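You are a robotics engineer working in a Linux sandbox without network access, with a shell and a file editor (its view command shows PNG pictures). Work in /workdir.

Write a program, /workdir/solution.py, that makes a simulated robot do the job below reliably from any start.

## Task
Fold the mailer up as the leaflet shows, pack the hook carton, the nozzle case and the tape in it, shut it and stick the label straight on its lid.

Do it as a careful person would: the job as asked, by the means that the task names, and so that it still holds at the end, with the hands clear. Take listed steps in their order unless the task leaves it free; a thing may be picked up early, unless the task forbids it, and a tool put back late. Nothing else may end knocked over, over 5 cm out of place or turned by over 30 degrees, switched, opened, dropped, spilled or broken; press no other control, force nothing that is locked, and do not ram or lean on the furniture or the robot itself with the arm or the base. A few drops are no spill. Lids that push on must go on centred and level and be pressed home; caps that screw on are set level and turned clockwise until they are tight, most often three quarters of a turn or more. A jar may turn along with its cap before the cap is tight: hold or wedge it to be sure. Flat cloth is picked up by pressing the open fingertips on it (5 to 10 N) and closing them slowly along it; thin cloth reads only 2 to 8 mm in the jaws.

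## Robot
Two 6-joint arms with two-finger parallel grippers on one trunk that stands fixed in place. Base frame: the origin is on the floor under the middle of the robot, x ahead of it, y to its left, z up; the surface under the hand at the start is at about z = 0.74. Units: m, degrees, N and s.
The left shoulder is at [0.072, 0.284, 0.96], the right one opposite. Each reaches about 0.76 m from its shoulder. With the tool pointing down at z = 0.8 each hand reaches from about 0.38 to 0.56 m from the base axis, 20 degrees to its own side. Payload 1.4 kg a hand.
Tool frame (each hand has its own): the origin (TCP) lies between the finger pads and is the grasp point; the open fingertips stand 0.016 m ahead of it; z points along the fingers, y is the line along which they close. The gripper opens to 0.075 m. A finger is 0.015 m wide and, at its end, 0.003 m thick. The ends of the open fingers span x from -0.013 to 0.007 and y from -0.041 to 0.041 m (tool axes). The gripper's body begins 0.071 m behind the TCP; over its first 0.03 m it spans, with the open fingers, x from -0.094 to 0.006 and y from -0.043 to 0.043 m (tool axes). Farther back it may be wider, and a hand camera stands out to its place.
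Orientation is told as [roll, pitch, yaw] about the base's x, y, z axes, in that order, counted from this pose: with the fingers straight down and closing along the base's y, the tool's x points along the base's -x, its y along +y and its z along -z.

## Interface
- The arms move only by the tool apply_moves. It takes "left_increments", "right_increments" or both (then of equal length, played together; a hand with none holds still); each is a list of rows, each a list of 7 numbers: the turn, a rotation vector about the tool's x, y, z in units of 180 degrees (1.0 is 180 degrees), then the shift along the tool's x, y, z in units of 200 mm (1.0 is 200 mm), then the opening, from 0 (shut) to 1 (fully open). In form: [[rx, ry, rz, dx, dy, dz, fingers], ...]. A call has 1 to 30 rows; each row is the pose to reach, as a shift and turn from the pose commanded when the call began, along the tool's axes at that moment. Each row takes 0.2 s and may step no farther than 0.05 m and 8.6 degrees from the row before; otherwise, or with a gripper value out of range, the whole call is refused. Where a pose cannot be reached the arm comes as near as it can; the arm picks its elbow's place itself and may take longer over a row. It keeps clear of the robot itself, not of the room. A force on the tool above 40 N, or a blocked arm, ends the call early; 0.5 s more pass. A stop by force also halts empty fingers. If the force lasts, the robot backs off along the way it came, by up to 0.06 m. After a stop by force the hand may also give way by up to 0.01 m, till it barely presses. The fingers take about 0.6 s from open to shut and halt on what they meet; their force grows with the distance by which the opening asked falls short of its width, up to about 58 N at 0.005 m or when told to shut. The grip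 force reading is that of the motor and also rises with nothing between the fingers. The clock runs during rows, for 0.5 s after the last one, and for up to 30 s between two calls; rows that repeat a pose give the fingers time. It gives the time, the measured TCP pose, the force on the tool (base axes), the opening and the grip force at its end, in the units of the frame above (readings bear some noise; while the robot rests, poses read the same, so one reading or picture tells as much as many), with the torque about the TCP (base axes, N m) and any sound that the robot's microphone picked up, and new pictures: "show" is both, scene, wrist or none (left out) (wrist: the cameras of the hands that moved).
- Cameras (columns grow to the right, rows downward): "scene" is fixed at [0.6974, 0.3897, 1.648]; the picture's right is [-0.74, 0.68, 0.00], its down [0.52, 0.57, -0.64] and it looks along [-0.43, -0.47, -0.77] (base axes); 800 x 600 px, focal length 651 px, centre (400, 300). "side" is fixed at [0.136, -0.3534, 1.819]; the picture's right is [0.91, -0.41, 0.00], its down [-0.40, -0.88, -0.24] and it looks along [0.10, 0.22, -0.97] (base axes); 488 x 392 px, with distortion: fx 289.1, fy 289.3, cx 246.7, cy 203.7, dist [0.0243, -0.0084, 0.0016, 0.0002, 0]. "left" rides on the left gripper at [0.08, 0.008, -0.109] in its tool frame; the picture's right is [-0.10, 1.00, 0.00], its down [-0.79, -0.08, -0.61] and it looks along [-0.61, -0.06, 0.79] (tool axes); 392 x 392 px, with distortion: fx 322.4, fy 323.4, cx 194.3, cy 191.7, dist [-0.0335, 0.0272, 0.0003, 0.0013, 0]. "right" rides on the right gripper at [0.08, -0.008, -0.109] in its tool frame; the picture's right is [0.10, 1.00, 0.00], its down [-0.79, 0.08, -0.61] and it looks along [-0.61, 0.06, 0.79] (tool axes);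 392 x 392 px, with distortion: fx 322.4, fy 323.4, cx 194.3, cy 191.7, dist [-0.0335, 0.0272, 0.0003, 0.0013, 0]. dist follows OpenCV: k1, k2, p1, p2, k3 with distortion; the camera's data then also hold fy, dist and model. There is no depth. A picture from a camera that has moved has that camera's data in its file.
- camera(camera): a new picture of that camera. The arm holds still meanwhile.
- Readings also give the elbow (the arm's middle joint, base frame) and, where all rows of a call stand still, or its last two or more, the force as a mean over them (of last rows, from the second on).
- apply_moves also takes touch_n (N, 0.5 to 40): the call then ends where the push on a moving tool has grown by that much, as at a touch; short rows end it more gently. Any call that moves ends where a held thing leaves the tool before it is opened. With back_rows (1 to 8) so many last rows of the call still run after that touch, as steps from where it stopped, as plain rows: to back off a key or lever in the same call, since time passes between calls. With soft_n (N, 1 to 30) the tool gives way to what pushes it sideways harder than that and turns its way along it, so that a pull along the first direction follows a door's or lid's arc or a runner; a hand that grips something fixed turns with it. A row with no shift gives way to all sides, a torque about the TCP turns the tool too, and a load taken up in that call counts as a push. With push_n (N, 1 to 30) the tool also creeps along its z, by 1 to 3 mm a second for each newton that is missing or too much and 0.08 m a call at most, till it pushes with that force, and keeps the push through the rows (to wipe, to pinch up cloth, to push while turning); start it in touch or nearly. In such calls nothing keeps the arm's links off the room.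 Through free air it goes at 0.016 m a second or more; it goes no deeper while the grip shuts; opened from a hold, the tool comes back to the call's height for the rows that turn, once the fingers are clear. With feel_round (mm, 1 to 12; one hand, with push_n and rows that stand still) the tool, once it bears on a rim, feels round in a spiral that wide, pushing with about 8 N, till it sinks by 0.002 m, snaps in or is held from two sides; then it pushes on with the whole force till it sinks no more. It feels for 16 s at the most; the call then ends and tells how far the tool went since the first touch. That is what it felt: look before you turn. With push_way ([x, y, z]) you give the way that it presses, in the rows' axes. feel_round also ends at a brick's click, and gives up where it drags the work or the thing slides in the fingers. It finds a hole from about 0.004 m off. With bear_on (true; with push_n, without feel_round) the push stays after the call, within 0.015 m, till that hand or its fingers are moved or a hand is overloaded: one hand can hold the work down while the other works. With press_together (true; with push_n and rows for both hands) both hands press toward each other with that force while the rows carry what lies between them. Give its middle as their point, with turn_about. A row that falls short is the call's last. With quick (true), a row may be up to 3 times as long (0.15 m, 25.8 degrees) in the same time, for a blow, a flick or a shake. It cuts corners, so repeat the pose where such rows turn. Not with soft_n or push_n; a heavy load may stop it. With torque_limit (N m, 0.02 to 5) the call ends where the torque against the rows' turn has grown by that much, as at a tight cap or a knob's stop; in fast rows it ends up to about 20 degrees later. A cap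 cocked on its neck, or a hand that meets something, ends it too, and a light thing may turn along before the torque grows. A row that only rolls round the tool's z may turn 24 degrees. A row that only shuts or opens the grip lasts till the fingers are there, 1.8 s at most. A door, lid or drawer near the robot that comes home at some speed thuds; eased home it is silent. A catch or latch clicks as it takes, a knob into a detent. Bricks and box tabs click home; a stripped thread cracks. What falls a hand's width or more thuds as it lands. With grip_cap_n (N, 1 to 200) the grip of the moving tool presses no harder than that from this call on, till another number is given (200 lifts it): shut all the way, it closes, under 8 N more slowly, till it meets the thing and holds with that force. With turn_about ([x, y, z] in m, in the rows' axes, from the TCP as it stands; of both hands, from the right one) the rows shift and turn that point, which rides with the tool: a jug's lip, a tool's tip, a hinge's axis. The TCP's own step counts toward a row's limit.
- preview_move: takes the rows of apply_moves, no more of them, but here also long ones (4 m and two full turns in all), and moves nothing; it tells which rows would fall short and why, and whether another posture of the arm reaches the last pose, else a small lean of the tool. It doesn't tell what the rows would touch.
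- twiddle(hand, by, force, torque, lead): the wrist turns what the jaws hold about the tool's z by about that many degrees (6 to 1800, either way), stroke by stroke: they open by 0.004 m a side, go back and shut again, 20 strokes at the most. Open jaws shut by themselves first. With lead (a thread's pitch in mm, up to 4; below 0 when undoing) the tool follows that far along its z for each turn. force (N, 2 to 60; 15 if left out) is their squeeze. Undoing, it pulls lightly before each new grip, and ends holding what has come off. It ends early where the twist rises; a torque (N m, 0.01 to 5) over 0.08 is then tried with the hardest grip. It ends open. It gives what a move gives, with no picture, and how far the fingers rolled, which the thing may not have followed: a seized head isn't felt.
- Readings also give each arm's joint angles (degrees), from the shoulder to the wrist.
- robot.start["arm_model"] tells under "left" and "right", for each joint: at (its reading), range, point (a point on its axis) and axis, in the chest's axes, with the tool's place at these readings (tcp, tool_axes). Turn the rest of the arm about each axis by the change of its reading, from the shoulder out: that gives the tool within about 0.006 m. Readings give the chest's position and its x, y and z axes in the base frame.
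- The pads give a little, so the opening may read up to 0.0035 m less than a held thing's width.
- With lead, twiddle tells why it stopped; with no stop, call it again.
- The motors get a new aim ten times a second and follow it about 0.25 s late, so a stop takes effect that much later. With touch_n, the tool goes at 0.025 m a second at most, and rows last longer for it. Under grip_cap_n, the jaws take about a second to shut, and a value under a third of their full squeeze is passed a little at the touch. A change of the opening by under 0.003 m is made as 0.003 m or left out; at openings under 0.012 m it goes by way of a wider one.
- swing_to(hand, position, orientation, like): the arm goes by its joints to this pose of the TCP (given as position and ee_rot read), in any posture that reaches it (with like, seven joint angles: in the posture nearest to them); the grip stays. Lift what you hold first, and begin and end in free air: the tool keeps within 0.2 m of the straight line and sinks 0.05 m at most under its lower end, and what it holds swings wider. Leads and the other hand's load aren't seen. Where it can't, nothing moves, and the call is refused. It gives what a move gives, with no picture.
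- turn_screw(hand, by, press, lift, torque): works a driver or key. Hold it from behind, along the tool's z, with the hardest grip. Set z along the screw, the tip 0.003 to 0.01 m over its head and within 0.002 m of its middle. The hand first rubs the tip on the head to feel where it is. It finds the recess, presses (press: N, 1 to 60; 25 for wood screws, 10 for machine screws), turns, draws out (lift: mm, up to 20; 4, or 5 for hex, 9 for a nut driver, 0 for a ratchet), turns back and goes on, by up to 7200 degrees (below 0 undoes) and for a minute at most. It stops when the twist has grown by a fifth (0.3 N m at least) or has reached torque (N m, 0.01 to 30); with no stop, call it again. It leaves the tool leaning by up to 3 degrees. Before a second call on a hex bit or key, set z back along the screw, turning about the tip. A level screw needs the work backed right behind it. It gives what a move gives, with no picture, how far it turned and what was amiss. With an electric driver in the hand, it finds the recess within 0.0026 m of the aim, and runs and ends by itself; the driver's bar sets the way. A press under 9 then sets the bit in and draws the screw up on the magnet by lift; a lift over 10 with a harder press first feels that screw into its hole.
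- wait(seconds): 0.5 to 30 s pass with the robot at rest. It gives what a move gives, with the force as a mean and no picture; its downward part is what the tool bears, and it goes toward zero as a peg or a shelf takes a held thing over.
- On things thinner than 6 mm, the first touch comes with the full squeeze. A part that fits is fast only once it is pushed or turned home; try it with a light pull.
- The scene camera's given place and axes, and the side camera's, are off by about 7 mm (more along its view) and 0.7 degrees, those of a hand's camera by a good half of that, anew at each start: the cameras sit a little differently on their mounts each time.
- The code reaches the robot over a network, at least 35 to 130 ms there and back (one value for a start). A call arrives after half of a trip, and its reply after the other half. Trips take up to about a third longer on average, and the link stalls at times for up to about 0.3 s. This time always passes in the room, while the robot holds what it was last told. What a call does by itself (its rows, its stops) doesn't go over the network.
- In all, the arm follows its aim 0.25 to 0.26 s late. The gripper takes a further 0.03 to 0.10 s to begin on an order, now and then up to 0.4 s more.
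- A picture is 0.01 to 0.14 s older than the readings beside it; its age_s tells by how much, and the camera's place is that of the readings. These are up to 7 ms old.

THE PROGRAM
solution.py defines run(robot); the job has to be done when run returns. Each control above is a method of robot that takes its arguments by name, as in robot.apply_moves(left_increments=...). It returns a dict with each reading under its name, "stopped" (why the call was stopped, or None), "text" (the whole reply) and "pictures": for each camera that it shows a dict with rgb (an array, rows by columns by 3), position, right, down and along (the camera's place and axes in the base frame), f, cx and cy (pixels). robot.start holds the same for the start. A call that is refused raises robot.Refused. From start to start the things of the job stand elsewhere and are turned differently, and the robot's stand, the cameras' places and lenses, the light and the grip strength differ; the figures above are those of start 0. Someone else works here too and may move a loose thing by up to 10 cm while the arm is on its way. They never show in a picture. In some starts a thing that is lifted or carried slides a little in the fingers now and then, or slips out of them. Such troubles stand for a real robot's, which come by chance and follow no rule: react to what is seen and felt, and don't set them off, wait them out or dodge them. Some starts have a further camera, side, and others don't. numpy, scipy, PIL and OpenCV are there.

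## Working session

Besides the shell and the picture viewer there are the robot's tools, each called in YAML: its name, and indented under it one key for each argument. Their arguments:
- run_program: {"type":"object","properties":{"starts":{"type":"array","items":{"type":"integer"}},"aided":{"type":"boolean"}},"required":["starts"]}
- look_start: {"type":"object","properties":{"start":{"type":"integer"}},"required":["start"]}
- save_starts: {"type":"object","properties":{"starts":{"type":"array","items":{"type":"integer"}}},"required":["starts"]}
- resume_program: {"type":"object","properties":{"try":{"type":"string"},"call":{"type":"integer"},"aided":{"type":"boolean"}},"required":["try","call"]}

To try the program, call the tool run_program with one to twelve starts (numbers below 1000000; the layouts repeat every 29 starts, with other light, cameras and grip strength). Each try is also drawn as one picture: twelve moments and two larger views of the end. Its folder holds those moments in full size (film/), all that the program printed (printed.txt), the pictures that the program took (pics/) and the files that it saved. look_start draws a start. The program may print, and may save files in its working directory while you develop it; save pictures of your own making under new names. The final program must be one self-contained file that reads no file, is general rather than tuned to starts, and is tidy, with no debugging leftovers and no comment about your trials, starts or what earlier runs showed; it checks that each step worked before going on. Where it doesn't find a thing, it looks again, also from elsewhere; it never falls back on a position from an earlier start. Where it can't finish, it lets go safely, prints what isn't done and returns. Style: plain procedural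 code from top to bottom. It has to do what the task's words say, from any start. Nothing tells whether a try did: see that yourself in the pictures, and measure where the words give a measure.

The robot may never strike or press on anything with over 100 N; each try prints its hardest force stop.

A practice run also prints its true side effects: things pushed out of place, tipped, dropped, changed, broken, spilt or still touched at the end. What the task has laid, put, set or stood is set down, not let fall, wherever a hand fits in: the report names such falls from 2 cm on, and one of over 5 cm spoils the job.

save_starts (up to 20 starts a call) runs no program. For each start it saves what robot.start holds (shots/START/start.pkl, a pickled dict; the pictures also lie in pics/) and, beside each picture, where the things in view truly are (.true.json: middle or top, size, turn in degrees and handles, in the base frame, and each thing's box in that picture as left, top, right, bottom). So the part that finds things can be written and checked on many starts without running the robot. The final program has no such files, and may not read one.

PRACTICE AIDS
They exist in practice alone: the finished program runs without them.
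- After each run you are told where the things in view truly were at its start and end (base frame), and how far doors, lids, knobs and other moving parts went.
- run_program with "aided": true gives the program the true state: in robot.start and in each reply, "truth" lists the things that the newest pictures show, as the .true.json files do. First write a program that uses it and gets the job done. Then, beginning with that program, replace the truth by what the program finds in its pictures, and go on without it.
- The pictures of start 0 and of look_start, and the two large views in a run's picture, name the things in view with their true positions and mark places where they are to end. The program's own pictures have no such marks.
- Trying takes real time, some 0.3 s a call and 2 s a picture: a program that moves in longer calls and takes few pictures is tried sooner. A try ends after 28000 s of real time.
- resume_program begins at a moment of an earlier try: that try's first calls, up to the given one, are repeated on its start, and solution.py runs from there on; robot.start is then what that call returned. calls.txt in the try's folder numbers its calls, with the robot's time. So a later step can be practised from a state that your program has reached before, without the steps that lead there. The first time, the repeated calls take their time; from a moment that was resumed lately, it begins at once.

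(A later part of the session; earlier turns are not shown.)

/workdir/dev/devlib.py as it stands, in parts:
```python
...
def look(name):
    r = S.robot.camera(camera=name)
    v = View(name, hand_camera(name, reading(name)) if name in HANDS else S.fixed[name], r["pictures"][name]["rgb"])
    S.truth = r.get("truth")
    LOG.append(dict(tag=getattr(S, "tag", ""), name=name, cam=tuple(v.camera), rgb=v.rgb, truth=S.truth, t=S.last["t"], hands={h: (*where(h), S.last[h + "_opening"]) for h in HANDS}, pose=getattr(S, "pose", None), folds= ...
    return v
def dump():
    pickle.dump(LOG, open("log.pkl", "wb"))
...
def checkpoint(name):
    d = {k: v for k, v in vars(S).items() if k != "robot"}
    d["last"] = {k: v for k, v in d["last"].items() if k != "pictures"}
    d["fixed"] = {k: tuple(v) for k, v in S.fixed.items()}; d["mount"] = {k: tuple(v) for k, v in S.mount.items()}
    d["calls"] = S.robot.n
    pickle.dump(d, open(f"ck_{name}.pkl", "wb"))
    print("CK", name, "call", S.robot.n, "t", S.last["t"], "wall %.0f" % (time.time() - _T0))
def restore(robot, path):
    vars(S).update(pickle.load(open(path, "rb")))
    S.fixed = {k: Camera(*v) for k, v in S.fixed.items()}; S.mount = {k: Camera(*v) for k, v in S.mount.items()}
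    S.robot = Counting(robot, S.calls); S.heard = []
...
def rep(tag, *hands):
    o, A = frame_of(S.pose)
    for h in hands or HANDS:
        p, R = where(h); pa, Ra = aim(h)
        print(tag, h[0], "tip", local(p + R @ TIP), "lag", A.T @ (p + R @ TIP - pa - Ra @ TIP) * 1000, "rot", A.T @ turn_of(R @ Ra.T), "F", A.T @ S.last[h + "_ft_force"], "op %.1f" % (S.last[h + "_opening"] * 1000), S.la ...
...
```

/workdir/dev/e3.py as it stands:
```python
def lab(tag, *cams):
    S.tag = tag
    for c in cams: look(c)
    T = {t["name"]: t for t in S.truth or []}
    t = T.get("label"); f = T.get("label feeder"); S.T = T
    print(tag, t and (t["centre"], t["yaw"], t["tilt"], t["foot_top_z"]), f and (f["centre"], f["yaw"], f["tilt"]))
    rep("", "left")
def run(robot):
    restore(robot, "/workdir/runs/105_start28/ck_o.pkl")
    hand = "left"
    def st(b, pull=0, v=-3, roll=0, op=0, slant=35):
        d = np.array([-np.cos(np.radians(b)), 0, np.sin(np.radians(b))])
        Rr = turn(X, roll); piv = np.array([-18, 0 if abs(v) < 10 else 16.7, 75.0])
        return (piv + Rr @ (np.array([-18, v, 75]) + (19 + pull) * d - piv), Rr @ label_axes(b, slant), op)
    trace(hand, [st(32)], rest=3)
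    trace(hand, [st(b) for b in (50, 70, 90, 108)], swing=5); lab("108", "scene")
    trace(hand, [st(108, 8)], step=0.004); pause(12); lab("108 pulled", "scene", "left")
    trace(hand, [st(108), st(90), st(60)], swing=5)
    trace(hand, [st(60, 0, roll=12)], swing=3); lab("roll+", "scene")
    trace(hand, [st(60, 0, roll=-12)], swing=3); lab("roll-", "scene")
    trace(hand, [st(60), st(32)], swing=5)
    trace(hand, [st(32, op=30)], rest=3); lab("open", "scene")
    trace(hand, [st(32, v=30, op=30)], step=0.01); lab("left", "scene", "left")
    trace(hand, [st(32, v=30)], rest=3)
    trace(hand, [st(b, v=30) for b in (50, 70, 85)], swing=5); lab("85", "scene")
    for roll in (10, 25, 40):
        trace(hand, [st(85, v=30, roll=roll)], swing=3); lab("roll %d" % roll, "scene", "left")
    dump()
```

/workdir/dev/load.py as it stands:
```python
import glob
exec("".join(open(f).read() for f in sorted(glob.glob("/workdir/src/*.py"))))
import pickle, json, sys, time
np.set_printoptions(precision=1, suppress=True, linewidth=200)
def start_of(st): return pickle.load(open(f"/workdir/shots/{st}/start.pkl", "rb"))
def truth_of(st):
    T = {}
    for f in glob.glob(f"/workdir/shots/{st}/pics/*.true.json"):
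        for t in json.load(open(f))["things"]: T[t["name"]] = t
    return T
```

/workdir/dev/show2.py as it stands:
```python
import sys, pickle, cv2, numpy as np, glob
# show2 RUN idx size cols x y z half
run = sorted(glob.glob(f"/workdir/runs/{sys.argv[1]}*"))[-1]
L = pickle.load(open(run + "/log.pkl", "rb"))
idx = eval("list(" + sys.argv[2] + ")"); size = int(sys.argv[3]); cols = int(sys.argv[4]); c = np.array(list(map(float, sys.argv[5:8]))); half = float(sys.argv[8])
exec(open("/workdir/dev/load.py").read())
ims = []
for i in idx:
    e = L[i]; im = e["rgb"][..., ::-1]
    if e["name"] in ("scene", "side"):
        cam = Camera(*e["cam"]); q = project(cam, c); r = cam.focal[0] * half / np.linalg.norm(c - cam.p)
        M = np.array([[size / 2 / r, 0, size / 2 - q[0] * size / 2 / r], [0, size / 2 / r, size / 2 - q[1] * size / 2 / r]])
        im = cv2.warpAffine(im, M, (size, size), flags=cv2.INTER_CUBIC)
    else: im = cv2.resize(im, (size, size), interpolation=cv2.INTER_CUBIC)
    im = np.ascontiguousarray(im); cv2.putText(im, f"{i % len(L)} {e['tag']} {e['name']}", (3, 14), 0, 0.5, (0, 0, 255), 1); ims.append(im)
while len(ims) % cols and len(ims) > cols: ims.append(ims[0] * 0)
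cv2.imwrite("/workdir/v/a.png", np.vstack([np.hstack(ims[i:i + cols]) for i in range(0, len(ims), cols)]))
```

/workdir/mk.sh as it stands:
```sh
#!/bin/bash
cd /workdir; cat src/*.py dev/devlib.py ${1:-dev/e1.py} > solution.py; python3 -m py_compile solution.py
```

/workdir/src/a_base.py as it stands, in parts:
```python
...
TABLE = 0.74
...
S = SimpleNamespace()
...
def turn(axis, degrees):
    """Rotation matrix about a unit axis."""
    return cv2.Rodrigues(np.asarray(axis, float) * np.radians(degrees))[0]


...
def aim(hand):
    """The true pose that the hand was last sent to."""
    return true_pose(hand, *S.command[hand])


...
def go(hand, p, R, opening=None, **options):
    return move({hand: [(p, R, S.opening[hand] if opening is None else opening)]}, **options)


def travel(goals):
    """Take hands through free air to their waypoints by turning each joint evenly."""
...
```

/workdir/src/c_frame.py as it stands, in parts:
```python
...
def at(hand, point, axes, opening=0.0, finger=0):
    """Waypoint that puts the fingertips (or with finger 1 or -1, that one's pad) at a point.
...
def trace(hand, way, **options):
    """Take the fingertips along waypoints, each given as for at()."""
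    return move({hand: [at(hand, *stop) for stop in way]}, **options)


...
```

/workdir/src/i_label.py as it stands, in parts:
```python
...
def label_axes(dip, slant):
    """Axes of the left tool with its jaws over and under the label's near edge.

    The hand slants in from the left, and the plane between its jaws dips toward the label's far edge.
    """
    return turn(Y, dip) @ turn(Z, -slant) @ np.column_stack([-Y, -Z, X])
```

resume_program:
  try: "107_start28"
  call: 461
  aided: true

```text
start 28: the program ran to its end; ended at 616 s after 30 calls; force stops 0; side effects: order label is still touched; picture: runs/108_start28/film.png
truly, at the start (base frame, m): mailer middle [0.33, 0.002, 0.741], turned -86.0 degrees; hook carton middle [0.574, -0.285, 0.752], turned -83.0 degrees; mailer inside top [0.334, 0.002, 0.743], turned -86.0 degrees; nozzle case middle [0.494, -0.289, 0.752], turned -93.0 degrees; tape middle [0.414, -0.293, 0.752], turned 93.0 degrees; label middle [0.349, 0.374, 0.815], turned -88.0 degrees; mailer left outer wall middle [0.321, 0.127, 0.741], turned to -0.0 degrees (shut 90.0, open 0.0); mailer left wall top middle [0.319, 0.163, 0.741], turned to 0.0 degrees (shut 90.0, open 0.0); mailer left back ear middle [0.407, 0.121, 0.741], turned to 0.0 degrees (shut 90.0, open 0.0); mailer left front ear middle [0.237, 0.109, 0.741], turned to -0.0 degrees (shut 90.0, open 0.0); mailer left inner wall middle [0.316, 0.198, 0.741], turned to 0.0 degrees (shut 90.0, open 0.0); mailer back wall middle [0.416, 0.007, 0.741], turned to -0.0 degrees (shut 90.0, open 0.0); mailer front wall middle [0.244, -0.004, 0.741], turned to 0.0 degrees (shut 90.0, open 0.0); mailer left lid wing middle [0.494, 0.119, 0.741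], turned to 0.0 degrees (shut 90.0, open 0.0); mailer lid middle [0.501, 0.013, 0.741], turned to -0.0 degrees (shut 90.0, open 0.0); mailer right outer wall middle [0.338, -0.124, 0.741], turned to -0.0 degrees (shut 90.0, open 0.0)
truly, at the end (base frame, m): label middle [0.35, 0.37, 0.838], turned -88.0 degrees; label feeder middle [0.386, 0.375, 0.777], turned -88.0 degrees; order tray middle [0.494, -0.289, 0.746], turned -87.0 degrees; mailer right wall top middle [0.425, -0.119, 0.807], turned to 81.6 degrees (shut 90.0, open 0.0); mailer left wall top middle [0.42, 0.062, 0.807], turned to 79.9 degrees (shut 90.0, open 0.0); mailer left outer wall middle [0.42, 0.065, 0.774], turned to 89.7 degrees (shut 90.0, open 0.0); mailer right outer wall middle [0.425, -0.122, 0.774], turned to 89.6 degrees (shut 90.0, open 0.0); mailer left lid wing middle [0.422, 0.054, 0.78], turned to 89.1 degrees (shut 90.0, open 0.0); mailer right inner wall middle [0.425, -0.115, 0.776], turned to 97.7 degrees (shut 90.0, open 0.0); mailer front wall middle [0.368, -0.03, 0.774], turned to 89.2 degrees (shut 90.0, open 0.0); mailer lid middle [0.423, -0.029, 0.804], turned to 91.3 degrees (shut 90.0, open 0.0); mailer back wall middle [0.476, -0.027, 0.774], turned to 91.2 degrees (shut 90.0, open 0.0)
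truly, parts that move: mailer left outer wall turns from 90 (shut) to 0 (open) degrees: -0 at the start, -0 to 89.7 on the way, 89.7 at the end; mailer left wall top turns from 90 (shut) to 0 (open) degrees: 0 at the start, 0 to 79.9 on the way, 79.9 at the end; mailer left back ear turns from 90 (shut) to 0 (open) degrees: 0 at the start, 0 to 0 on the way, 0 at the end; mailer left front ear turns from 90 (shut) to 0 (open) degrees: -0 at the start, -0 to -0 on the way, -0 at the end; mailer left inner wall turns from 90 (shut) to 0 (open) degrees: 0 at the start, 0 to 0 on the way, 0 at the end; mailer back wall turns from 90 (shut) to 0 (open) degrees: -0 at the start, -0 to 91.2 on the way, 91.2 at the end; mailer front wall turns from 90 (shut) to 0 (open) degrees: 0 at the start, 0 to 89.2 on the way, 89.2 at the end; mailer left lid wing turns from 90 (shut) to 0 (open) degrees: 0 at the start, 0 to 89.1 on the way, 89.1 at the end
108 ([0.35, 0.374, 0.829], -88.0, 0, [0.814, 0.845]) ([0.386, 0.375, 0.777], -88.0, 0)
 l tip [-13.1  -2.5  92.4] lag [-1.   0.5 -0.6] rot [ 0.8  0.6 -0.4] F [-4.9 -2.2 -1.2] op 0.3 
108 pulled ([0.35, 0.374, 0.829], -88.0, 0, [0.814, 0.845]) ([0.386, 0.375, 0.777], -88.0, 0)
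 l tip [-11.6  -0.8  97.9] lag [-1.9  2.2 -2.8] rot [ 1.   0.7 -0.2] F [ 1.1  1.2 -2.1] op 0.3 
roll+ ([0.35, 0.374, 0.829], -88.0, 0, [0.814, 0.843]) ([0.386, 0.375, 0.777], -88.0, 0)
 l tip [-28.4  -4.6  92. ] lag [-0.9  1.8  1.5] rot [-1.1  2.3  3.3] F [-0.8  7.7 -0.2] op 0.3 
roll- ([0.35, 0.374, 0.828], -88.0, 0, [0.814, 0.842]) ([0.386, 0.375, 0.778], -88.0, 0)
 l tip [-32.5  -4.4  94. ] lag [-5.  -4.9  2.3] rot [ 1.2 -1.8 -3. ] F [-1.1 -8.6  8.2] op 0.6 
open ([0.349, 0.374, 0.817], -88.0, 0, [0.814, 0.821]) ([0.386, 0.375, 0.777], -88.0, 0)
 l tip [-34.8  -5.   87.6] lag [-0.7 -2.   2.5] rot [-0.4  0.2 -0.1] F [ 0.7  1.1 -0.7] op 30.3 
left ([0.349, 0.374, 0.818], -88.0, 0, [0.814, 0.822]) ([0.386, 0.375, 0.777], -88.0, 0)
 l tip [-34.2  28.6  87.7] lag [-0.1 -1.4  2.7] rot [0.1 0.1 0.3] F [ 1.3 -4.2  2. ] op 30.3 
85 ([0.35, 0.374, 0.832], -88.0, 6, [0.814, 0.849]) ([0.386, 0.375, 0.777], -88.0, 0)
 l tip [-21.1  29.3  96.4] lag [-1.5 -0.7  2.5] rot [ 0.2  0.2 -0.2] F [-2.1 -2.2  0.1] op 0.0 
roll 10 ([0.35, 0.374, 0.834], -88.0, 4, [0.814, 0.854]) ([0.386, 0.375, 0.777], -88.0, 0)
 l tip [-21.   26.1  97.9] lag [-1.4 -0.4  1.9] rot [-0.3  0.3 -0.2] F [ 2.1  2.5 -0.7] op 0.0 
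roll 25 ([0.35, 0.373, 0.836], -88.0, 1, [0.814, 0.858]) ([0.386, 0.375, 0.777], -88.0, 0)
 l tip [-20.6  20.4  98.4] lag [-0.9 -0.3  0.6] rot [-0.   0.  -0.3] F [1.8 2.4 0.1] op 0.0 
roll 40 ([0.35, 0.37, 0.838], -88.0, 3, [0.814, 0.862]) ([0.386, 0.375, 0.777], -88.0, 0)
 l tip [-20.6  14.1  99.6] lag [-0.9 -0.6  1.5] rot [ 0.   0.3 -0.3] F [2.3 1.2 0.5] op 0.0
```

```bash
cd /workdir && python3 dev/show.py 108; python3 dev/show2.py 108 "[3,4,5,6,8,9,11,13]" 330 4 0.35 0.375 0.82 0.09; cp v/a.png v/b.png; python3 dev/show.py 108 "[7,10,12,14]" 330 4; python3 -c "
import cv2,numpy as np
a=cv2.imread('v/a.png');b=cv2.imread('v/b.png')
cv2.imwrite('v/a.png',np.vstack([b,a]))"
```

```text
[(0, '108', 'scene'), (1, '108 pulled', 'scene'), (2, '108 pulled', 'left'), (3, 'roll+', 'scene'), (4, 'roll-', 'scene'), (5, 'open', 'scene'), (6, 'left', 'scene'), (7, 'left', 'left'), (8, '85', 'scene'), (9, 'roll 10', 'scene'), (10, 'roll 10', 'left'), (11, 'roll 25', 'scene'), (12, 'roll 25', 'left'), (13, 'roll 40', 'scene'), (14, 'roll 40', 'left')]
```

View /workdir/v/a.png

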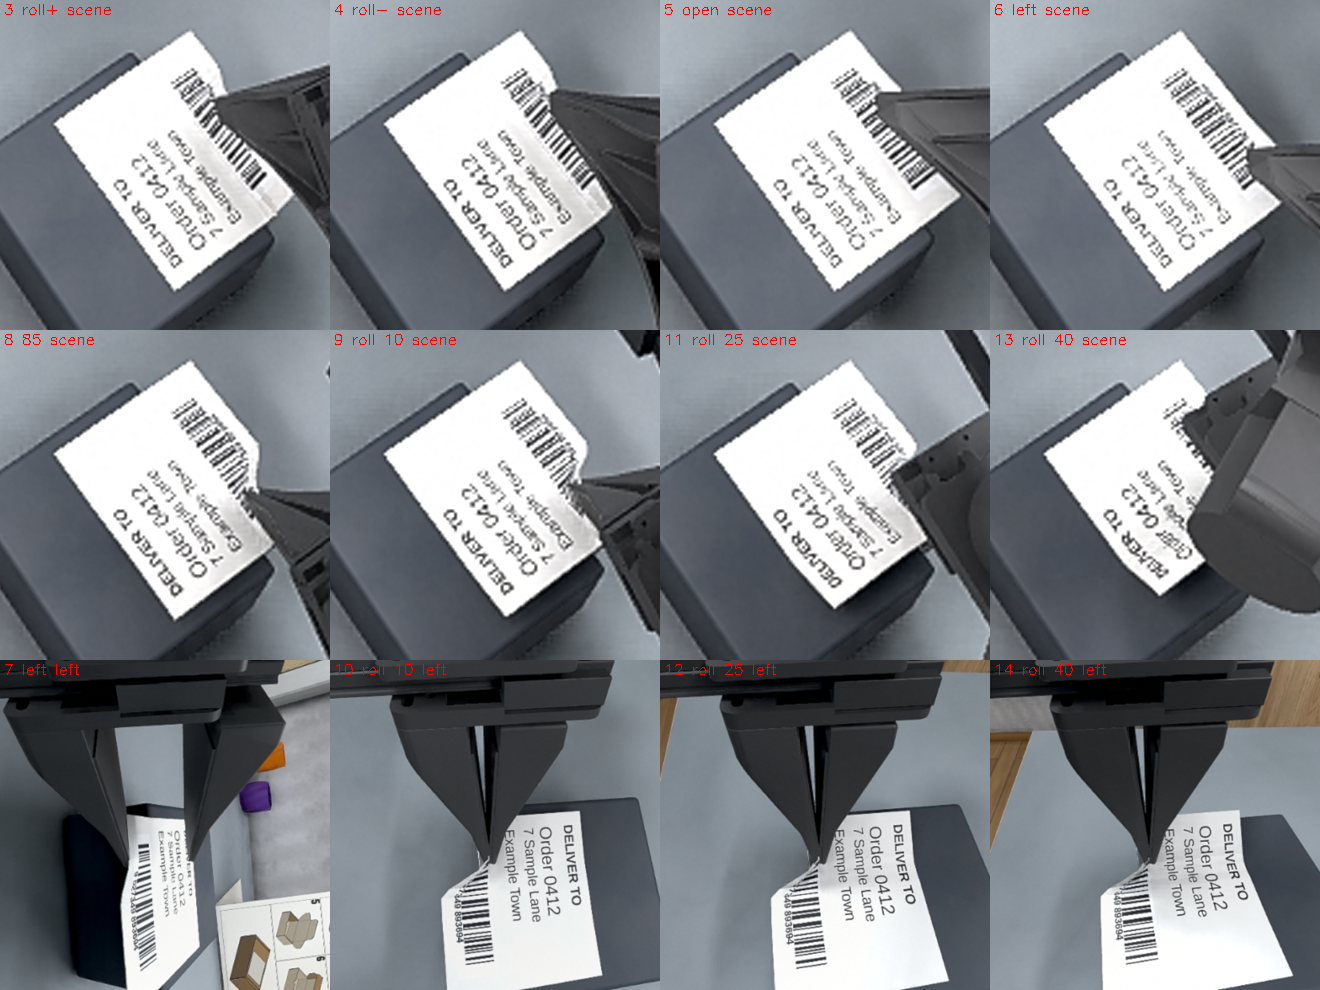

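```bash
cd /workdir && python3 - <<'E'
import re
s=open('dev/e3.py').read()
s=s[:s.index('def run')]+'''def run(robot):
    restore(robot, "/workdir/runs/105_start28/ck_o.pkl")
    hand = "left"
    def st(b, dv=0, dz=0, roll=0, op=0, v=34, slant=35):
        d = np.array([-np.cos(np.radians(b)), 0, np.sin(np.radians(b))])
        return (np.array([-18, v + dv, 75 + dz]) + 15 * d, turn(X, roll) @ label_axes(b, slant), op)
    trace(hand, [st(30, op=30)], step=0.01); lab("left", "scene", "left")
    trace(hand, [st(30)], rest=3); lab("shut", "scene", "left")
    for dv, dz in ((0, 5), (-2, 12), (-6, 24), (-12, 40), (-20, 60), (-28, 85)):
        trace(hand, [st(30, dv, dz)], step=0.006); lab("z %d" % dz, "scene", "left")
    checkpoint("p")
    dump()
'''
open('dev/e3.py','w').write(s)
E
./mk.sh dev/e3.py
```

```text
(no output)
```

resume_program:
  try: "107_start28"
  call: 461
  aided: true

```text
start 28: the program ran to its end; ended at 586 s after 24 calls; force stops 0; side effects: order label is still touched; picture: runs/109_start28/film.png
truly, at the start (base frame, m): mailer middle [0.33, 0.002, 0.741], turned -86.0 degrees; hook carton middle [0.574, -0.285, 0.752], turned -83.0 degrees; mailer inside top [0.334, 0.002, 0.743], turned -86.0 degrees; nozzle case middle [0.494, -0.289, 0.752], turned -93.0 degrees; tape middle [0.414, -0.293, 0.752], turned 93.0 degrees; label middle [0.349, 0.374, 0.815], turned -88.0 degrees; mailer left outer wall middle [0.321, 0.127, 0.741], turned to -0.0 degrees (shut 90.0, open 0.0); mailer left wall top middle [0.319, 0.163, 0.741], turned to 0.0 degrees (shut 90.0, open 0.0); mailer left back ear middle [0.407, 0.121, 0.741], turned to 0.0 degrees (shut 90.0, open 0.0); mailer left front ear middle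 [0.237, 0.109, 0.741], turned to -0.0 degrees (shut 90.0, open 0.0); mailer left inner wall middle [0.316, 0.198, 0.741], turned to 0.0 degrees (shut 90.0, open 0.0); mailer back wall middle [0.416, 0.007, 0.741], turned to -0.0 degrees (shut 90.0, open 0.0); mailer front wall middle [0.244, -0.004, 0.741], turned to 0.0 degrees (shut 90.0, open 0.0); mailer left lid wing middle [0.494, 0.119, 0.741], turned to 0.0 degrees (shut 90.0, open 0.0); mailer lid middle [0.501, 0.013, 0.741], turned to -0.0 degrees (shut 90.0, open 0.0); mailer right outer wall middle [0.338, -0.124, 0.741], turned to -0.0 degrees (shut 90.0, open 0.0)
truly, at the end (base frame, m): label middle [0.34, 0.349, 0.888], turned -94.0 degrees; label feeder middle [0.385, 0.376, 0.777], turned -89.0 degrees; order tray middle [0.494, -0.289, 0.746], turned -87.0 degrees; mailer right wall top middle [0.425, -0.119, 0.807], turned to 81.6 degrees (shut 90.0, open 0.0); mailer right outer wall middle [0.425, -0.122, 0.774], turned to 89.6 degrees (shut 90.0, open 0.0); mailer right inner wall middle [0.425, -0.115, 0.776], turned to 97.7 degrees (shut 90.0, open 0.0); mailer left wall top middle [0.42, 0.062, 0.807], turned to 79.9 degrees (shut 90.0, open 0.0); mailer left outer wall middle [0.42, 0.065, 0.774], turned to 89.7 degrees (shut 90.0, open 0.0); mailer left lid wing middle [0.422, 0.054, 0.78], turned to 89.1 degrees (shut 90.0, open 0.0); mailer front wall middle [0.368, -0.03, 0.774], turned to 89.2 degrees (shut 90.0, open 0.0); mailer lid middle [0.423, -0.029, 0.804], turned to 91.3 degrees (shut 90.0, open 0.0); mailer back wall middle [0.476, -0.027, 0.774], turned to 91.2 degrees (shut 90.0, open 0.0)
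truly, parts that move: mailer left outer wall turns from 90 (shut) to 0 (open) degrees: -0 at the start, -0 to 89.7 on the way, 89.7 at the end; mailer left wall top turns from 90 (shut) to 0 (open) degrees: 0 at the start, 0 to 79.9 on the way, 79.9 at the end; mailer left back ear turns from 90 (shut) to 0 (open) degrees: 0 at the start, 0 to 0 on the way, 0 at the end; mailer left front ear turns from 90 (shut) to 0 (open) degrees: -0 at the start, -0 to -0 on the way, -0 at the end; mailer left inner wall turns from 90 (shut) to 0 (open) degrees: 0 at the start, 0 to 0 on the way, 0 at the end; mailer back wall turns from 90 (shut) to 0 (open) degrees: -0 at the start, -0 to 91.2 on the way, 91.2 at the end; mailer front wall turns from 90 (shut) to 0 (open) degrees: 0 at the start, 0 to 89.2 on the way, 89.2 at the end; mailer left lid wing turns from 90 (shut) to 0 (open) degrees: 0 at the start, 0 to 89.1 on the way, 89.1 at the end
left ([0.349, 0.374, 0.816], -88.0, 0, [0.814, 0.818]) ([0.386, 0.375, 0.777], -88.0, 0)
 l tip [-31.2  32.2  82.8] lag [-0.2 -1.8  0.3] rot [0.4 0.5 0.1] F [ 0.3 -1.9  1.4] op 30.3 
shut ([0.349, 0.374, 0.823], -88.0, 0, [0.814, 0.831]) ([0.386, 0.375, 0.777], -88.0, 0)
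 l tip [-31.7  32.3  81.2] lag [-0.7 -1.7 -1.3] rot [0.6 0.4 0. ] F [ 0.  -2.2 -0.2] op 0.0 
z 5 ([0.349, 0.375, 0.823], -89.0, 0, [0.814, 0.832]) ([0.386, 0.376, 0.777], -89.0, 0)
 l tip [-32.2  33.4  82.2] lag [-1.2 -0.6 -5.3] rot [ 1.2  1.  -0.4] F [ 4.8 -2.8 -6.6] op 0.0 
z 12 ([0.348, 0.374, 0.827], -89.0, 10, [0.815, 0.84]) ([0.385, 0.376, 0.777], -89.0, 0)
 l tip [-32.6  33.8  86.8] lag [-1.6  1.8 -7.7] rot [ 2.5  0.9 -0.8] F [-0.9  3.6 -3.4] op 0.0 
z 24 ([0.348, 0.371, 0.835], -89.0, 24, [0.815, 0.855]) ([0.385, 0.376, 0.777], -89.0, 0)
 l tip [-31.3  27.9 105.8] lag [-0.3 -0.1 -0.7] rot [ 0.1  0.5 -0.1] F [ 0.1  0.6 -1.1] op 0.0 
z 40 ([0.343, 0.365, 0.845], -92.0, 39, [0.815, 0.875]) ([0.385, 0.376, 0.777], -89.0, 0)
 l tip [-31.2  21.3 122.6] lag [-0.3 -0.7  0.1] rot [ 0.2  0.5 -0.1] F [-0.5  2.5 -1.5] op 0.0 
z 60 ([0.34, 0.356, 0.862], -94.0, 44, [0.827, 0.897]) ([0.385, 0.376, 0.777], -89.0, 0)
 l tip [-31.3  13.1 142.3] lag [-0.3 -0.9 -0.2] rot [ 0.1  0.7 -0.1] F [ 0.1  1.3 -0.4] op 0.0 
z 85 ([0.34, 0.349, 0.888], -94.0, 44, [0.853, 0.923]) ([0.385, 0.376, 0.777], -89.0, 0)
 l tip [-31.4   5.6 168. ] lag [-0.4 -0.4  0.5] rot [ 0.1  0.7 -0.1] F [-1.   1.7  0.1] op 0.0 
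CK p call 485 t 586.0 wall 30
```

```bash
cd /workdir && python3 dev/show2.py 109 "[4,6,8,10,12,14]" 330 3 0.35 0.365 0.85 0.1; cp v/a.png v/b.png; python3 dev/show.py 109 "[5,7,9,11,13,15]" 330 3; python3 -c "
import cv2,numpy as np
a=cv2.imread('v/a.png');b=cv2.imread('v/b.png')
cv2.imwrite('v/a.png',np.vstack([b,a]))"
```

```text
(no output)
```

View /workdir/v/a.png

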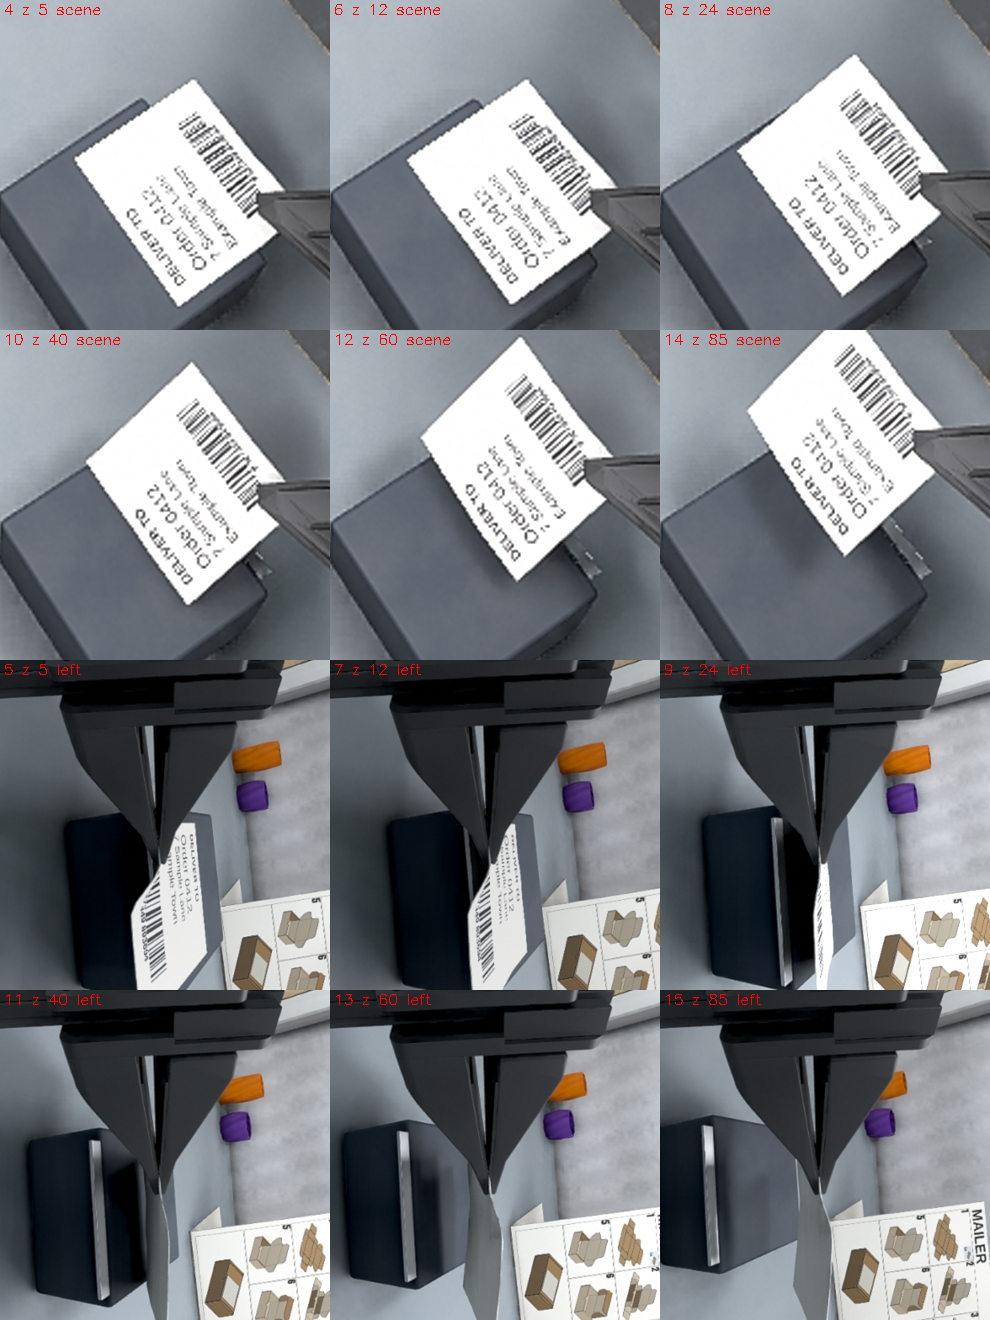

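```bash
cd /workdir && python3 - <<'E'
s=open('dev/e3.py').read()
s=s[:s.index('def run')]+'''def run(robot):
    restore(robot, "/workdir/runs/105_start28/ck_o.pkl")
    hand = "left"
    def st(b, roll=0, line=20, op=0, v=36, slant=35):
        d = np.array([-np.cos(np.radians(b)), 0, np.sin(np.radians(b))])
        piv = np.array([0, line, 75.0])
        return (piv + turn(X, roll) @ (np.array([-18, v, 75]) + 15 * d - piv), turn(X, roll) @ label_axes(b, slant), op)
    trace(hand, [st(30, op=30)], step=0.01)
    trace(hand, [st(30)], rest=3); lab("shut", "scene")
    for roll, line in ((6, 20), (12, 20), (22, 20), (22, 8), (22, -5), (22, -18), (22, -32), (22, -50), (22, -100)):
        trace(hand, [st(30, roll, line)], step=0.004, swing=3); lab("%d %d" % (roll, line), "scene")
    checkpoint("p")
    dump()
'''
open('dev/e3.py','w').write(s)
E
./mk.sh dev/e3.py
```

```text
(no output)
```

resume_program:
  try: "107_start28"
  call: 461
  aided: true

```text
start 28: the program ran to its end; ended at 589 s after 21 calls; force stops 0; side effects: order label is still touched; picture: runs/110_start28/film.png
truly, at the start (base frame, m): mailer middle [0.33, 0.002, 0.741], turned -86.0 degrees; hook carton middle [0.574, -0.285, 0.752], turned -83.0 degrees; mailer inside top [0.334, 0.002, 0.743], turned -86.0 degrees; nozzle case middle [0.494, -0.289, 0.752], turned -93.0 degrees; tape middle [0.414, -0.293, 0.752], turned 93.0 degrees; label middle [0.349, 0.374, 0.815], turned -88.0 degrees; mailer left outer wall middle [0.321, 0.127, 0.741], turned to -0.0 degrees (shut 90.0, open 0.0); mailer left wall top middle [0.319, 0.163, 0.741], turned to 0.0 degrees (shut 90.0, open 0.0); mailer left back ear middle [0.407, 0.121, 0.741], turned to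 0.0 degrees (shut 90.0, open 0.0); mailer left front ear middle [0.237, 0.109, 0.741], turned to -0.0 degrees (shut 90.0, open 0.0); mailer left inner wall middle [0.316, 0.198, 0.741], turned to 0.0 degrees (shut 90.0, open 0.0); mailer back wall middle [0.416, 0.007, 0.741], turned to -0.0 degrees (shut 90.0, open 0.0); mailer front wall middle [0.244, -0.004, 0.741], turned to 0.0 degrees (shut 90.0, open 0.0); mailer left lid wing middle [0.494, 0.119, 0.741], turned to 0.0 degrees (shut 90.0, open 0.0); mailer lid middle [0.501, 0.013, 0.741], turned to -0.0 degrees (shut 90.0, open 0.0); mailer right outer wall middle [0.338, -0.124, 0.741], turned to -0.0 degrees (shut 90.0, open 0.0)
truly, at the end (base frame, m): label middle [0.347, 0.37, 0.852], turned -88.0 degrees; label feeder middle [0.386, 0.376, 0.777], turned -88.0 degrees; order tray middle [0.494, -0.289, 0.746], turned -87.0 degrees; mailer right wall top middle [0.425, -0.119, 0.807], turned to 81.6 degrees (shut 90.0, open 0.0); mailer right outer wall middle [0.425, -0.122, 0.774], turned to 89.6 degrees (shut 90.0, open 0.0); mailer right inner wall middle [0.425, -0.115, 0.776], turned to 97.7 degrees (shut 90.0, open 0.0); mailer left wall top middle [0.42, 0.062, 0.807], turned to 79.9 degrees (shut 90.0, open 0.0); mailer left outer wall middle [0.42, 0.065, 0.774], turned to 89.7 degrees (shut 90.0, open 0.0); mailer left lid wing middle [0.422, 0.054, 0.78], turned to 89.1 degrees (shut 90.0, open 0.0); mailer front wall middle [0.368, -0.03, 0.774], turned to 89.2 degrees (shut 90.0, open 0.0); mailer lid middle [0.423, -0.029, 0.804], turned to 91.3 degrees (shut 90.0, open 0.0); mailer back wall middle [0.476, -0.027, 0.774], turned to 91.2 degrees (shut 90.0, open 0.0)
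truly, parts that move: mailer left outer wall turns from 90 (shut) to 0 (open) degrees: -0 at the start, -0 to 89.7 on the way, 89.7 at the end; mailer left wall top turns from 90 (shut) to 0 (open) degrees: 0 at the start, 0 to 79.9 on the way, 79.9 at the end; mailer left back ear turns from 90 (shut) to 0 (open) degrees: 0 at the start, 0 to 0 on the way, 0 at the end; mailer left front ear turns from 90 (shut) to 0 (open) degrees: -0 at the start, -0 to -0 on the way, -0 at the end; mailer left inner wall turns from 90 (shut) to 0 (open) degrees: 0 at the start, 0 to 0 on the way, 0 at the end; mailer back wall turns from 90 (shut) to 0 (open) degrees: -0 at the start, -0 to 91.2 on the way, 91.2 at the end; mailer front wall turns from 90 (shut) to 0 (open) degrees: 0 at the start, 0 to 89.2 on the way, 89.2 at the end; mailer left lid wing turns from 90 (shut) to 0 (open) degrees: 0 at the start, 0 to 89.1 on the way, 89.1 at the end
shut ([0.349, 0.374, 0.823], -88.0, 0, [0.814, 0.831]) ([0.386, 0.376, 0.777], -88.0, 0)
 l tip [-31.6  34.9  81.5] lag [-0.6 -1.1 -1. ] rot [ 0.7  0.2 -0.3] F [ 0.3 -2.2 -0.2] op 0.0 
6 20 ([0.349, 0.374, 0.824], -88.0, 0, [0.814, 0.835]) ([0.386, 0.376, 0.777], -88.0, 0)
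 l tip [-31.7  34.9  83.4] lag [-0.7 -0.2 -0.8] rot [ 0.6  0.4 -0.2] F [ 1.1  1.3 -3.1] op 0.0 
12 20 ([0.349, 0.374, 0.827], -88.0, 5, [0.814, 0.84]) ([0.386, 0.376, 0.777], -88.0, 0)
 l tip [-31.1  33.5  87.2] lag [-0.1 -0.6  1.5] rot [ 0.1 -0.  -0.2] F [ 1.1  2.8 -0.8] op 0.0 
22 20 ([0.349, 0.373, 0.829], -88.0, 4, [0.814, 0.844]) ([0.386, 0.376, 0.777], -88.0, 0)
 l tip [-31.1  31.7  89.7] lag [-0.1 -0.3  1.8] rot [ 0.2 -0.1 -0.4] F [ 0.2  2.2 -0.8] op 0.0 
22 8 ([0.349, 0.373, 0.832], -88.0, 12, [0.814, 0.849]) ([0.386, 0.376, 0.777], -88.0, 0)
 l tip [-31.   30.9  93.8] lag [-0.  -0.2  1.4] rot [ 0.4 -0.3 -0.4] F [ 0.7  1.6 -1.6] op 0.0 
22 -5 ([0.349, 0.372, 0.834], -88.0, 21, [0.814, 0.854]) ([0.386, 0.376, 0.777], -88.0, 0)
 l tip [-30.9  29.2  98.7] lag [ 0.1 -1.   1.4] rot [ 0.3 -0.  -0.4] F [ 0.2  1.1 -1.8] op 0.0 
22 -18 ([0.35, 0.372, 0.837], -87.0, 16, [0.815, 0.858]) ([0.386, 0.376, 0.777], -88.0, 0)
 l tip [-30.6  28.3 103.2] lag [ 0.4 -1.   1.1] rot [ 0.   0.2 -0.1] F [ 1.2  1.  -2. ] op 0.0 
22 -32 ([0.35, 0.372, 0.839], -86.0, 20, [0.815, 0.863]) ([0.386, 0.376, 0.777], -88.0, 0)
 l tip [-31.1  27.5 108.2] lag [-0.1 -0.7  0.8] rot [ 0.   0.2 -0.1] F [-0.4  1.2 -1.8] op 0.0 
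22 -50 ([0.35, 0.371, 0.843], -86.0, 25, [0.815, 0.871]) ([0.386, 0.376, 0.777], -88.0, 0)
 l tip [-30.9  25.5 115.4] lag [ 0.1 -1.4  1.2] rot [-0.2  0.3 -0.1] F [-0.1  0.7 -1.8] op 0.0 
22 -100 ([0.347, 0.37, 0.852], -88.0, 36, [0.815, 0.89]) ([0.386, 0.376, 0.777], -88.0, 0)
 l tip [-30.9  22.1 134.4] lag [ 0.1 -1.2  1.5] rot [-0.1  0.2 -0.1] F [ 1.   3.4 -3.1] op 0.0 
CK p call 482 t 588.4 wall 37
```

```bash
cd /workdir && python3 - <<'E'
s=open('dev/e3.py').read()
s=s[:s.index('def lab')]+'''def lab(tag, *cams):
    S.tag = tag; T = {}
    for c in cams:
        look(c); T.update({t["name"]: t for t in S.truth or []})
    t = T.get("label"); f = T.get("mailer lid"); S.T = T
    if t and f:
        a = np.array(f["axis"]) * np.sign(f["axis"][1]); yw = np.degrees(np.arctan2(-a[0], a[1]))
        d = turn(Z, -yw) @ (np.array(t["centre"]) - f["pivot"]) * 1000 + [52.25, 0, 0]
        print(tag, "label off", d, "yaw %.0f" % (t["yaw"] + 90 - yw), "tilt", t["tilt"], "z", (np.array(t["foot_top_z"]) - TABLE) * 1000, "lid", f["now"], "box", f["pivot"][:2])
    else: print(tag, t, f)
    rep("", "left")
def run(robot):
    restore(robot, "/workdir/runs/110_start28/ck_p.pkl")
    hand = "left"
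    p, R = aim(hand); go(hand, p + Z * 0.05, R, holding=True)
    S.pose = S.box
    def st(b, dz=0, roll=0, op=0, v=26, slant=35):
        d = np.array([-np.cos(np.radians(b)), 0, np.sin(np.radians(b))])
        return (np.array([-18 + 1.7, v, 68 + dz]) + 15 * d, turn(X, roll) @ label_axes(b, slant), op)
    travel({hand: at(hand, *st(30, 90))}); lab("over", "scene", "side")
    for dz in (55, 40, 28, 16, 8, 2, 12, 25):
        trace(hand, [st(30, dz)], step=0.006, holding=True); lab("z %d" % dz, "scene", "left")
    checkpoint("q")
    dump()
'''
open('dev/e3.py','w').write(s)
E
./mk.sh dev/e3.py
```

```text
(no output)
```

resume_program:
  try: "110_start28"
  call: 482
  aided: true

```text
start 28: the program ran to its end; ended at 603 s after 28 calls; force stops 0; side effects: order label is still touched; picture: runs/111_start28/film.png
truly, at the start (base frame, m): mailer middle [0.33, 0.002, 0.741], turned -86.0 degrees; hook carton middle [0.574, -0.285, 0.752], turned -83.0 degrees; mailer inside top [0.334, 0.002, 0.743], turned -86.0 degrees; nozzle case middle [0.494, -0.289, 0.752], turned -93.0 degrees; tape middle [0.414, -0.293, 0.752], turned 93.0 degrees; label middle [0.349, 0.374, 0.815], turned -88.0 degrees; mailer left outer wall middle [0.321, 0.127, 0.741], turned to -0.0 degrees (shut 90.0, open 0.0); mailer left wall top middle [0.319, 0.163, 0.741], turned to 0.0 degrees (shut 90.0, open 0.0); mailer left back ear middle [0.407, 0.121, 0.741], turned to 0.0 degrees (shut 90.0, open 0.0); mailer left front ear middle [0.237, 0.109, 0.741], turned to -0.0 degrees (shut 90.0, open 0.0); mailer left inner wall middle [0.316, 0.198, 0.741], turned to 0.0 degrees (shut 90.0, open 0.0); mailer back wall middle [0.416, 0.007, 0.741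], turned to -0.0 degrees (shut 90.0, open 0.0); mailer front wall middle [0.244, -0.004, 0.741], turned to 0.0 degrees (shut 90.0, open 0.0); mailer left lid wing middle [0.494, 0.119, 0.741], turned to 0.0 degrees (shut 90.0, open 0.0); mailer lid middle [0.501, 0.013, 0.741], turned to -0.0 degrees (shut 90.0, open 0.0); mailer right outer wall middle [0.338, -0.124, 0.741], turned to -0.0 degrees (shut 90.0, open 0.0)
truly, at the end (base frame, m): label middle [0.424, -0.037, 0.828], turned -88.0 degrees; mailer lid middle [0.423, -0.031, 0.804], turned to 91.2 degrees (shut 90.0, open 0.0); mailer left wall top middle [0.421, 0.059, 0.807], turned to 79.9 degrees (shut 90.0, open 0.0); mailer front wall middle [0.368, -0.032, 0.774], turned to 89.2 degrees (shut 90.0, open 0.0); mailer tuck flap middle [0.371, -0.032, 0.773], turned to 88.4 degrees (shut 90.0, open 0.0); mailer left lid wing middle [0.423, 0.052, 0.78], turned to 89.1 degrees (shut 90.0, open 0.0); mailer left front ear middle [0.391, 0.059, 0.773], turned to 89.5 degrees (shut 90.0, open 0.0); mailer left inner wall middle [0.421, 0.056, 0.776], turned to 99.4 degrees (shut 90.0, open 0.0); mailer left outer wall middle [0.421, 0.063, 0.774], turned to 89.7 degrees (shut 90.0, open 0.0); mailer back wall middle [0.476, -0.03, 0.774], turned to 91.2 degrees (shut 90.0, open 0.0); mailer right wall top middle [0.424, -0.121, 0.807], turned to 81.6 degrees (shut 90.0, open 0.0); mailer right inner wall middle [0.424, -0.117, 0.776], turned to 97.7 degrees (shut 90.0, open 0.0); mailer right outer wall middle [0.424, -0.124, 0.774], turned to 89.6 degrees (shut 90.0, open 0.0); order tray middle [0.494, -0.289, 0.746], turned -87.0 degrees; mailer leaflet middle [0.758, 0.101, 0.873], turned -84.0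 degrees; label feeder middle [0.386, 0.376, 0.777], turned -88.0 degrees
truly, parts that move: mailer left outer wall turns from 90 (shut) to 0 (open) degrees: -0 at the start, -0 to 89.7 on the way, 89.7 at the end; mailer left wall top turns from 90 (shut) to 0 (open) degrees: 0 at the start, 0 to 79.9 on the way, 79.9 at the end; mailer left back ear turns from 90 (shut) to 0 (open) degrees: 0 at the start, 0 to 0 on the way, 0 at the end; mailer left front ear turns from 90 (shut) to 0 (open) degrees: -0 at the start, -0 to 89.5 on the way, 89.5 at the end; mailer left inner wall turns from 90 (shut) to 0 (open) degrees: 0 at the start, 0 to 99.4 on the way, 99.4 at the end; mailer back wall turns from 90 (shut) to 0 (open) degrees: -0 at the start, -0 to 91.2 on the way, 91.2 at the end; mailer front wall turns from 90 (shut) to 0 (open) degrees: 0 at the start, 0 to 89.2 on the way, 89.2 at the end; mailer left lid wing turns from 90 (shut) to 0 (open) degrees: 0 at the start, 0 to 89.1 on the way, 89.1 at the end
over label off [-9.9 -4.8 78. ] yaw -5 tilt 41 z [109. 178.] lid 91.3 box [0.475, -0.03]
 l tip [-30.6  25.7 167.5] lag [-1.4 -0.3  2. ] rot [0.2 0.2 0.2] F [ 2.  -1.8 -0.6] op 0.0 
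z 55 label off [-7.9 -6.8 42. ] yaw -5 tilt 44 z [ 72. 144.] lid 91.3 box [0.475, -0.03]
 l tip [-29.6  24.5 131.8] lag [-0.4 -1.5  1.3] rot [0.  0.4 0.2] F [-0.9  0.   3.4] op 0.0 
z 40 label off [-4.9 -5.9 30. ] yaw -1 tilt 38 z [ 67. 126.] lid 91.3 box [0.475, -0.03]
 l tip [-29.4  25.7 116.2] lag [-0.1 -0.3  0.7] rot [0.1 0.5 0.3] F [-1.5  0.9  2. ] op 0.0 
z 28 label off [ 0.1 -6.  24. ] yaw -0 tilt 28 z [ 67. 112.] lid 91.3 box [0.475, -0.03]
 l tip [-28.8  26.1 105.5] lag [0.5 0.1 2. ] rot [0.  0.6 0.3] F [-1.8  0.3  2.3] op 0.0 
z 16 label off [ 2.1 -6.  18. ] yaw 1 tilt 16 z [ 68. 100.] lid 91.3 box [0.475, -0.03]
 l tip [-28.9  25.4  93.1] lag [ 0.4 -0.6  1.6] rot [0.  0.6 0.2] F [0.5 0.3 3.5] op 0.0 
z 8 label off [ 3.1 -6.  14. ] yaw 1 tilt 9 z [68. 92.] lid 91.3 box [0.475, -0.03]
 l tip [-28.4  25.6  85.2] lag [ 0.9 -0.4  1.7] rot [0.  0.6 0.3] F [-0.8  1.   0.8] op 0.0 
z 2 label off [ 3.1 -6.  10. ] yaw 1 tilt 4 z [67. 86.] lid 91.3 box [0.475, -0.03]
 l tip [-28.5  25.9  78.7] lag [ 0.8 -0.1  1.2] rot [-0.   0.7  0.2] F [ 0.3 -0.2  3.8] op 0.0 
z 12 label off [ 3.1 -6.  16. ] yaw 1 tilt 13 z [68. 96.] lid 91.3 box [0.475, -0.03]
 l tip [-28.2  25.2  89.6] lag [ 1.1 -0.8  2.1] rot [-0.2  0.5  0.1] F [ 1.8 -0.1 -3. ] op 0.0 
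z 25 label off [ 1.1 -6.  22. ] yaw 1 tilt 25 z [ 68. 109.] lid 91.2 box [0.475, -0.03]
 l tip [-27.9  25.5 102.5] lag [ 1.4 -0.5  2. ] rot [-0.2  0.5  0.2] F [ 0.2 -0.2 -3.3] op 0.0 
CK q call 510 t 603.0 wall 81
```

```bash
cd /workdir && python3 dev/show.py 111; python3 dev/show2.py 111 "[2,6,10,12,16,1]" 330 3 0.42 -0.03 0.82 0.13; cp v/a.png v/b.png; python3 dev/show.py 111 "[3,7,13]" 330 3; python3 -c "
import cv2,numpy as np
a=cv2.imread('v/a.png');b=cv2.imread('v/b.png')
cv2.imwrite('v/a.png',np.vstack([b,a]))"
```

```text
[(0, 'over', 'scene'), (1, 'over', 'side'), (2, 'z 55', 'scene'), (3, 'z 55', 'left'), (4, 'z 40', 'scene'), (5, 'z 40', 'left'), (6, 'z 28', 'scene'), (7, 'z 28', 'left'), (8, 'z 16', 'scene'), (9, 'z 16', 'left'), (10, 'z 8', 'scene'), (11, 'z 8', 'left'), (12, 'z 2', 'scene'), (13, 'z 2', 'left'), (14, 'z 12', 'scene'), (15, 'z 12', 'left'), (16, 'z 25', 'scene'), (17, 'z 25', 'left')]
```

View /workdir/v/a.png

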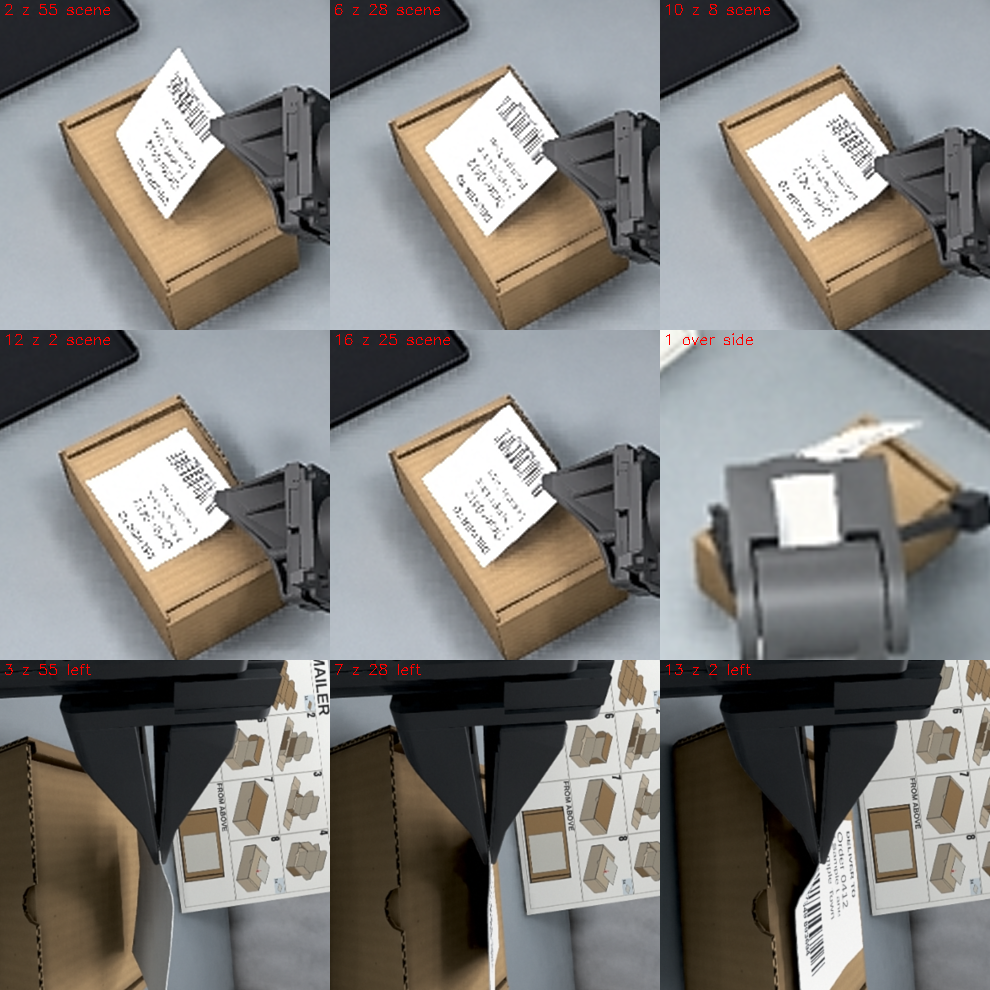

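```bash
cd /workdir && python3 - <<'E'
import pickle,cv2,numpy as np
L=pickle.load(open('runs/111_start28/log.pkl','rb'))
print([t for t in L[7]['truth'] if 'leaf' in t['name']])
im=L[7]['rgb'][::-1,::-1,::-1]
c=im[40:320,210:392]
c=cv2.rotate(cv2.resize(c,None,fx=4,fy=4,interpolation=cv2.INTER_CUBIC),cv2.ROTATE_90_COUNTERCLOCKWISE)
cv2.imwrite('v/a.png',c)
exec(open('dev/load.py').read())
for s in range(29):
    T=truth_of(s)
    print(s,[ (k,v['centre'],v.get('size'),v.get('yaw'),v.get('tilt')) for k,v in T.items() if 'leaf' in k or 'place' in k or 'goal' in k])
E
cat dev/load.py
```

```text
[{'name': 'mailer leaflet', 'centre': [0.758, 0.101, 0.873], 'size': [0.42, 0.193, 0.265], 'yaw': -84.0, 'tilt': 0, 'foot_top_z': [0.74, 1.005]}]
0 []
1 []
2 []
3 []
4 []
5 []
6 []
7 []
8 []
9 []
10 []
11 []
12 []
13 []
14 []
15 []
16 []
17 []
18 []
19 []
20 []
21 []
22 []
23 []
24 []
25 []
26 []
27 []
28 []
import glob
exec("".join(open(f).read() for f in sorted(glob.glob("/workdir/src/*.py"))))
import pickle, json, sys, time
np.set_printoptions(precision=1, suppress=True, linewidth=200)
def start_of(st): return pickle.load(open(f"/workdir/shots/{st}/start.pkl", "rb"))
def truth_of(st):
    T = {}
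    for f in glob.glob(f"/workdir/shots/{st}/pics/*.true.json"):
        for t in json.load(open(f))["things"]: T[t["name"]] = t
    return T
```

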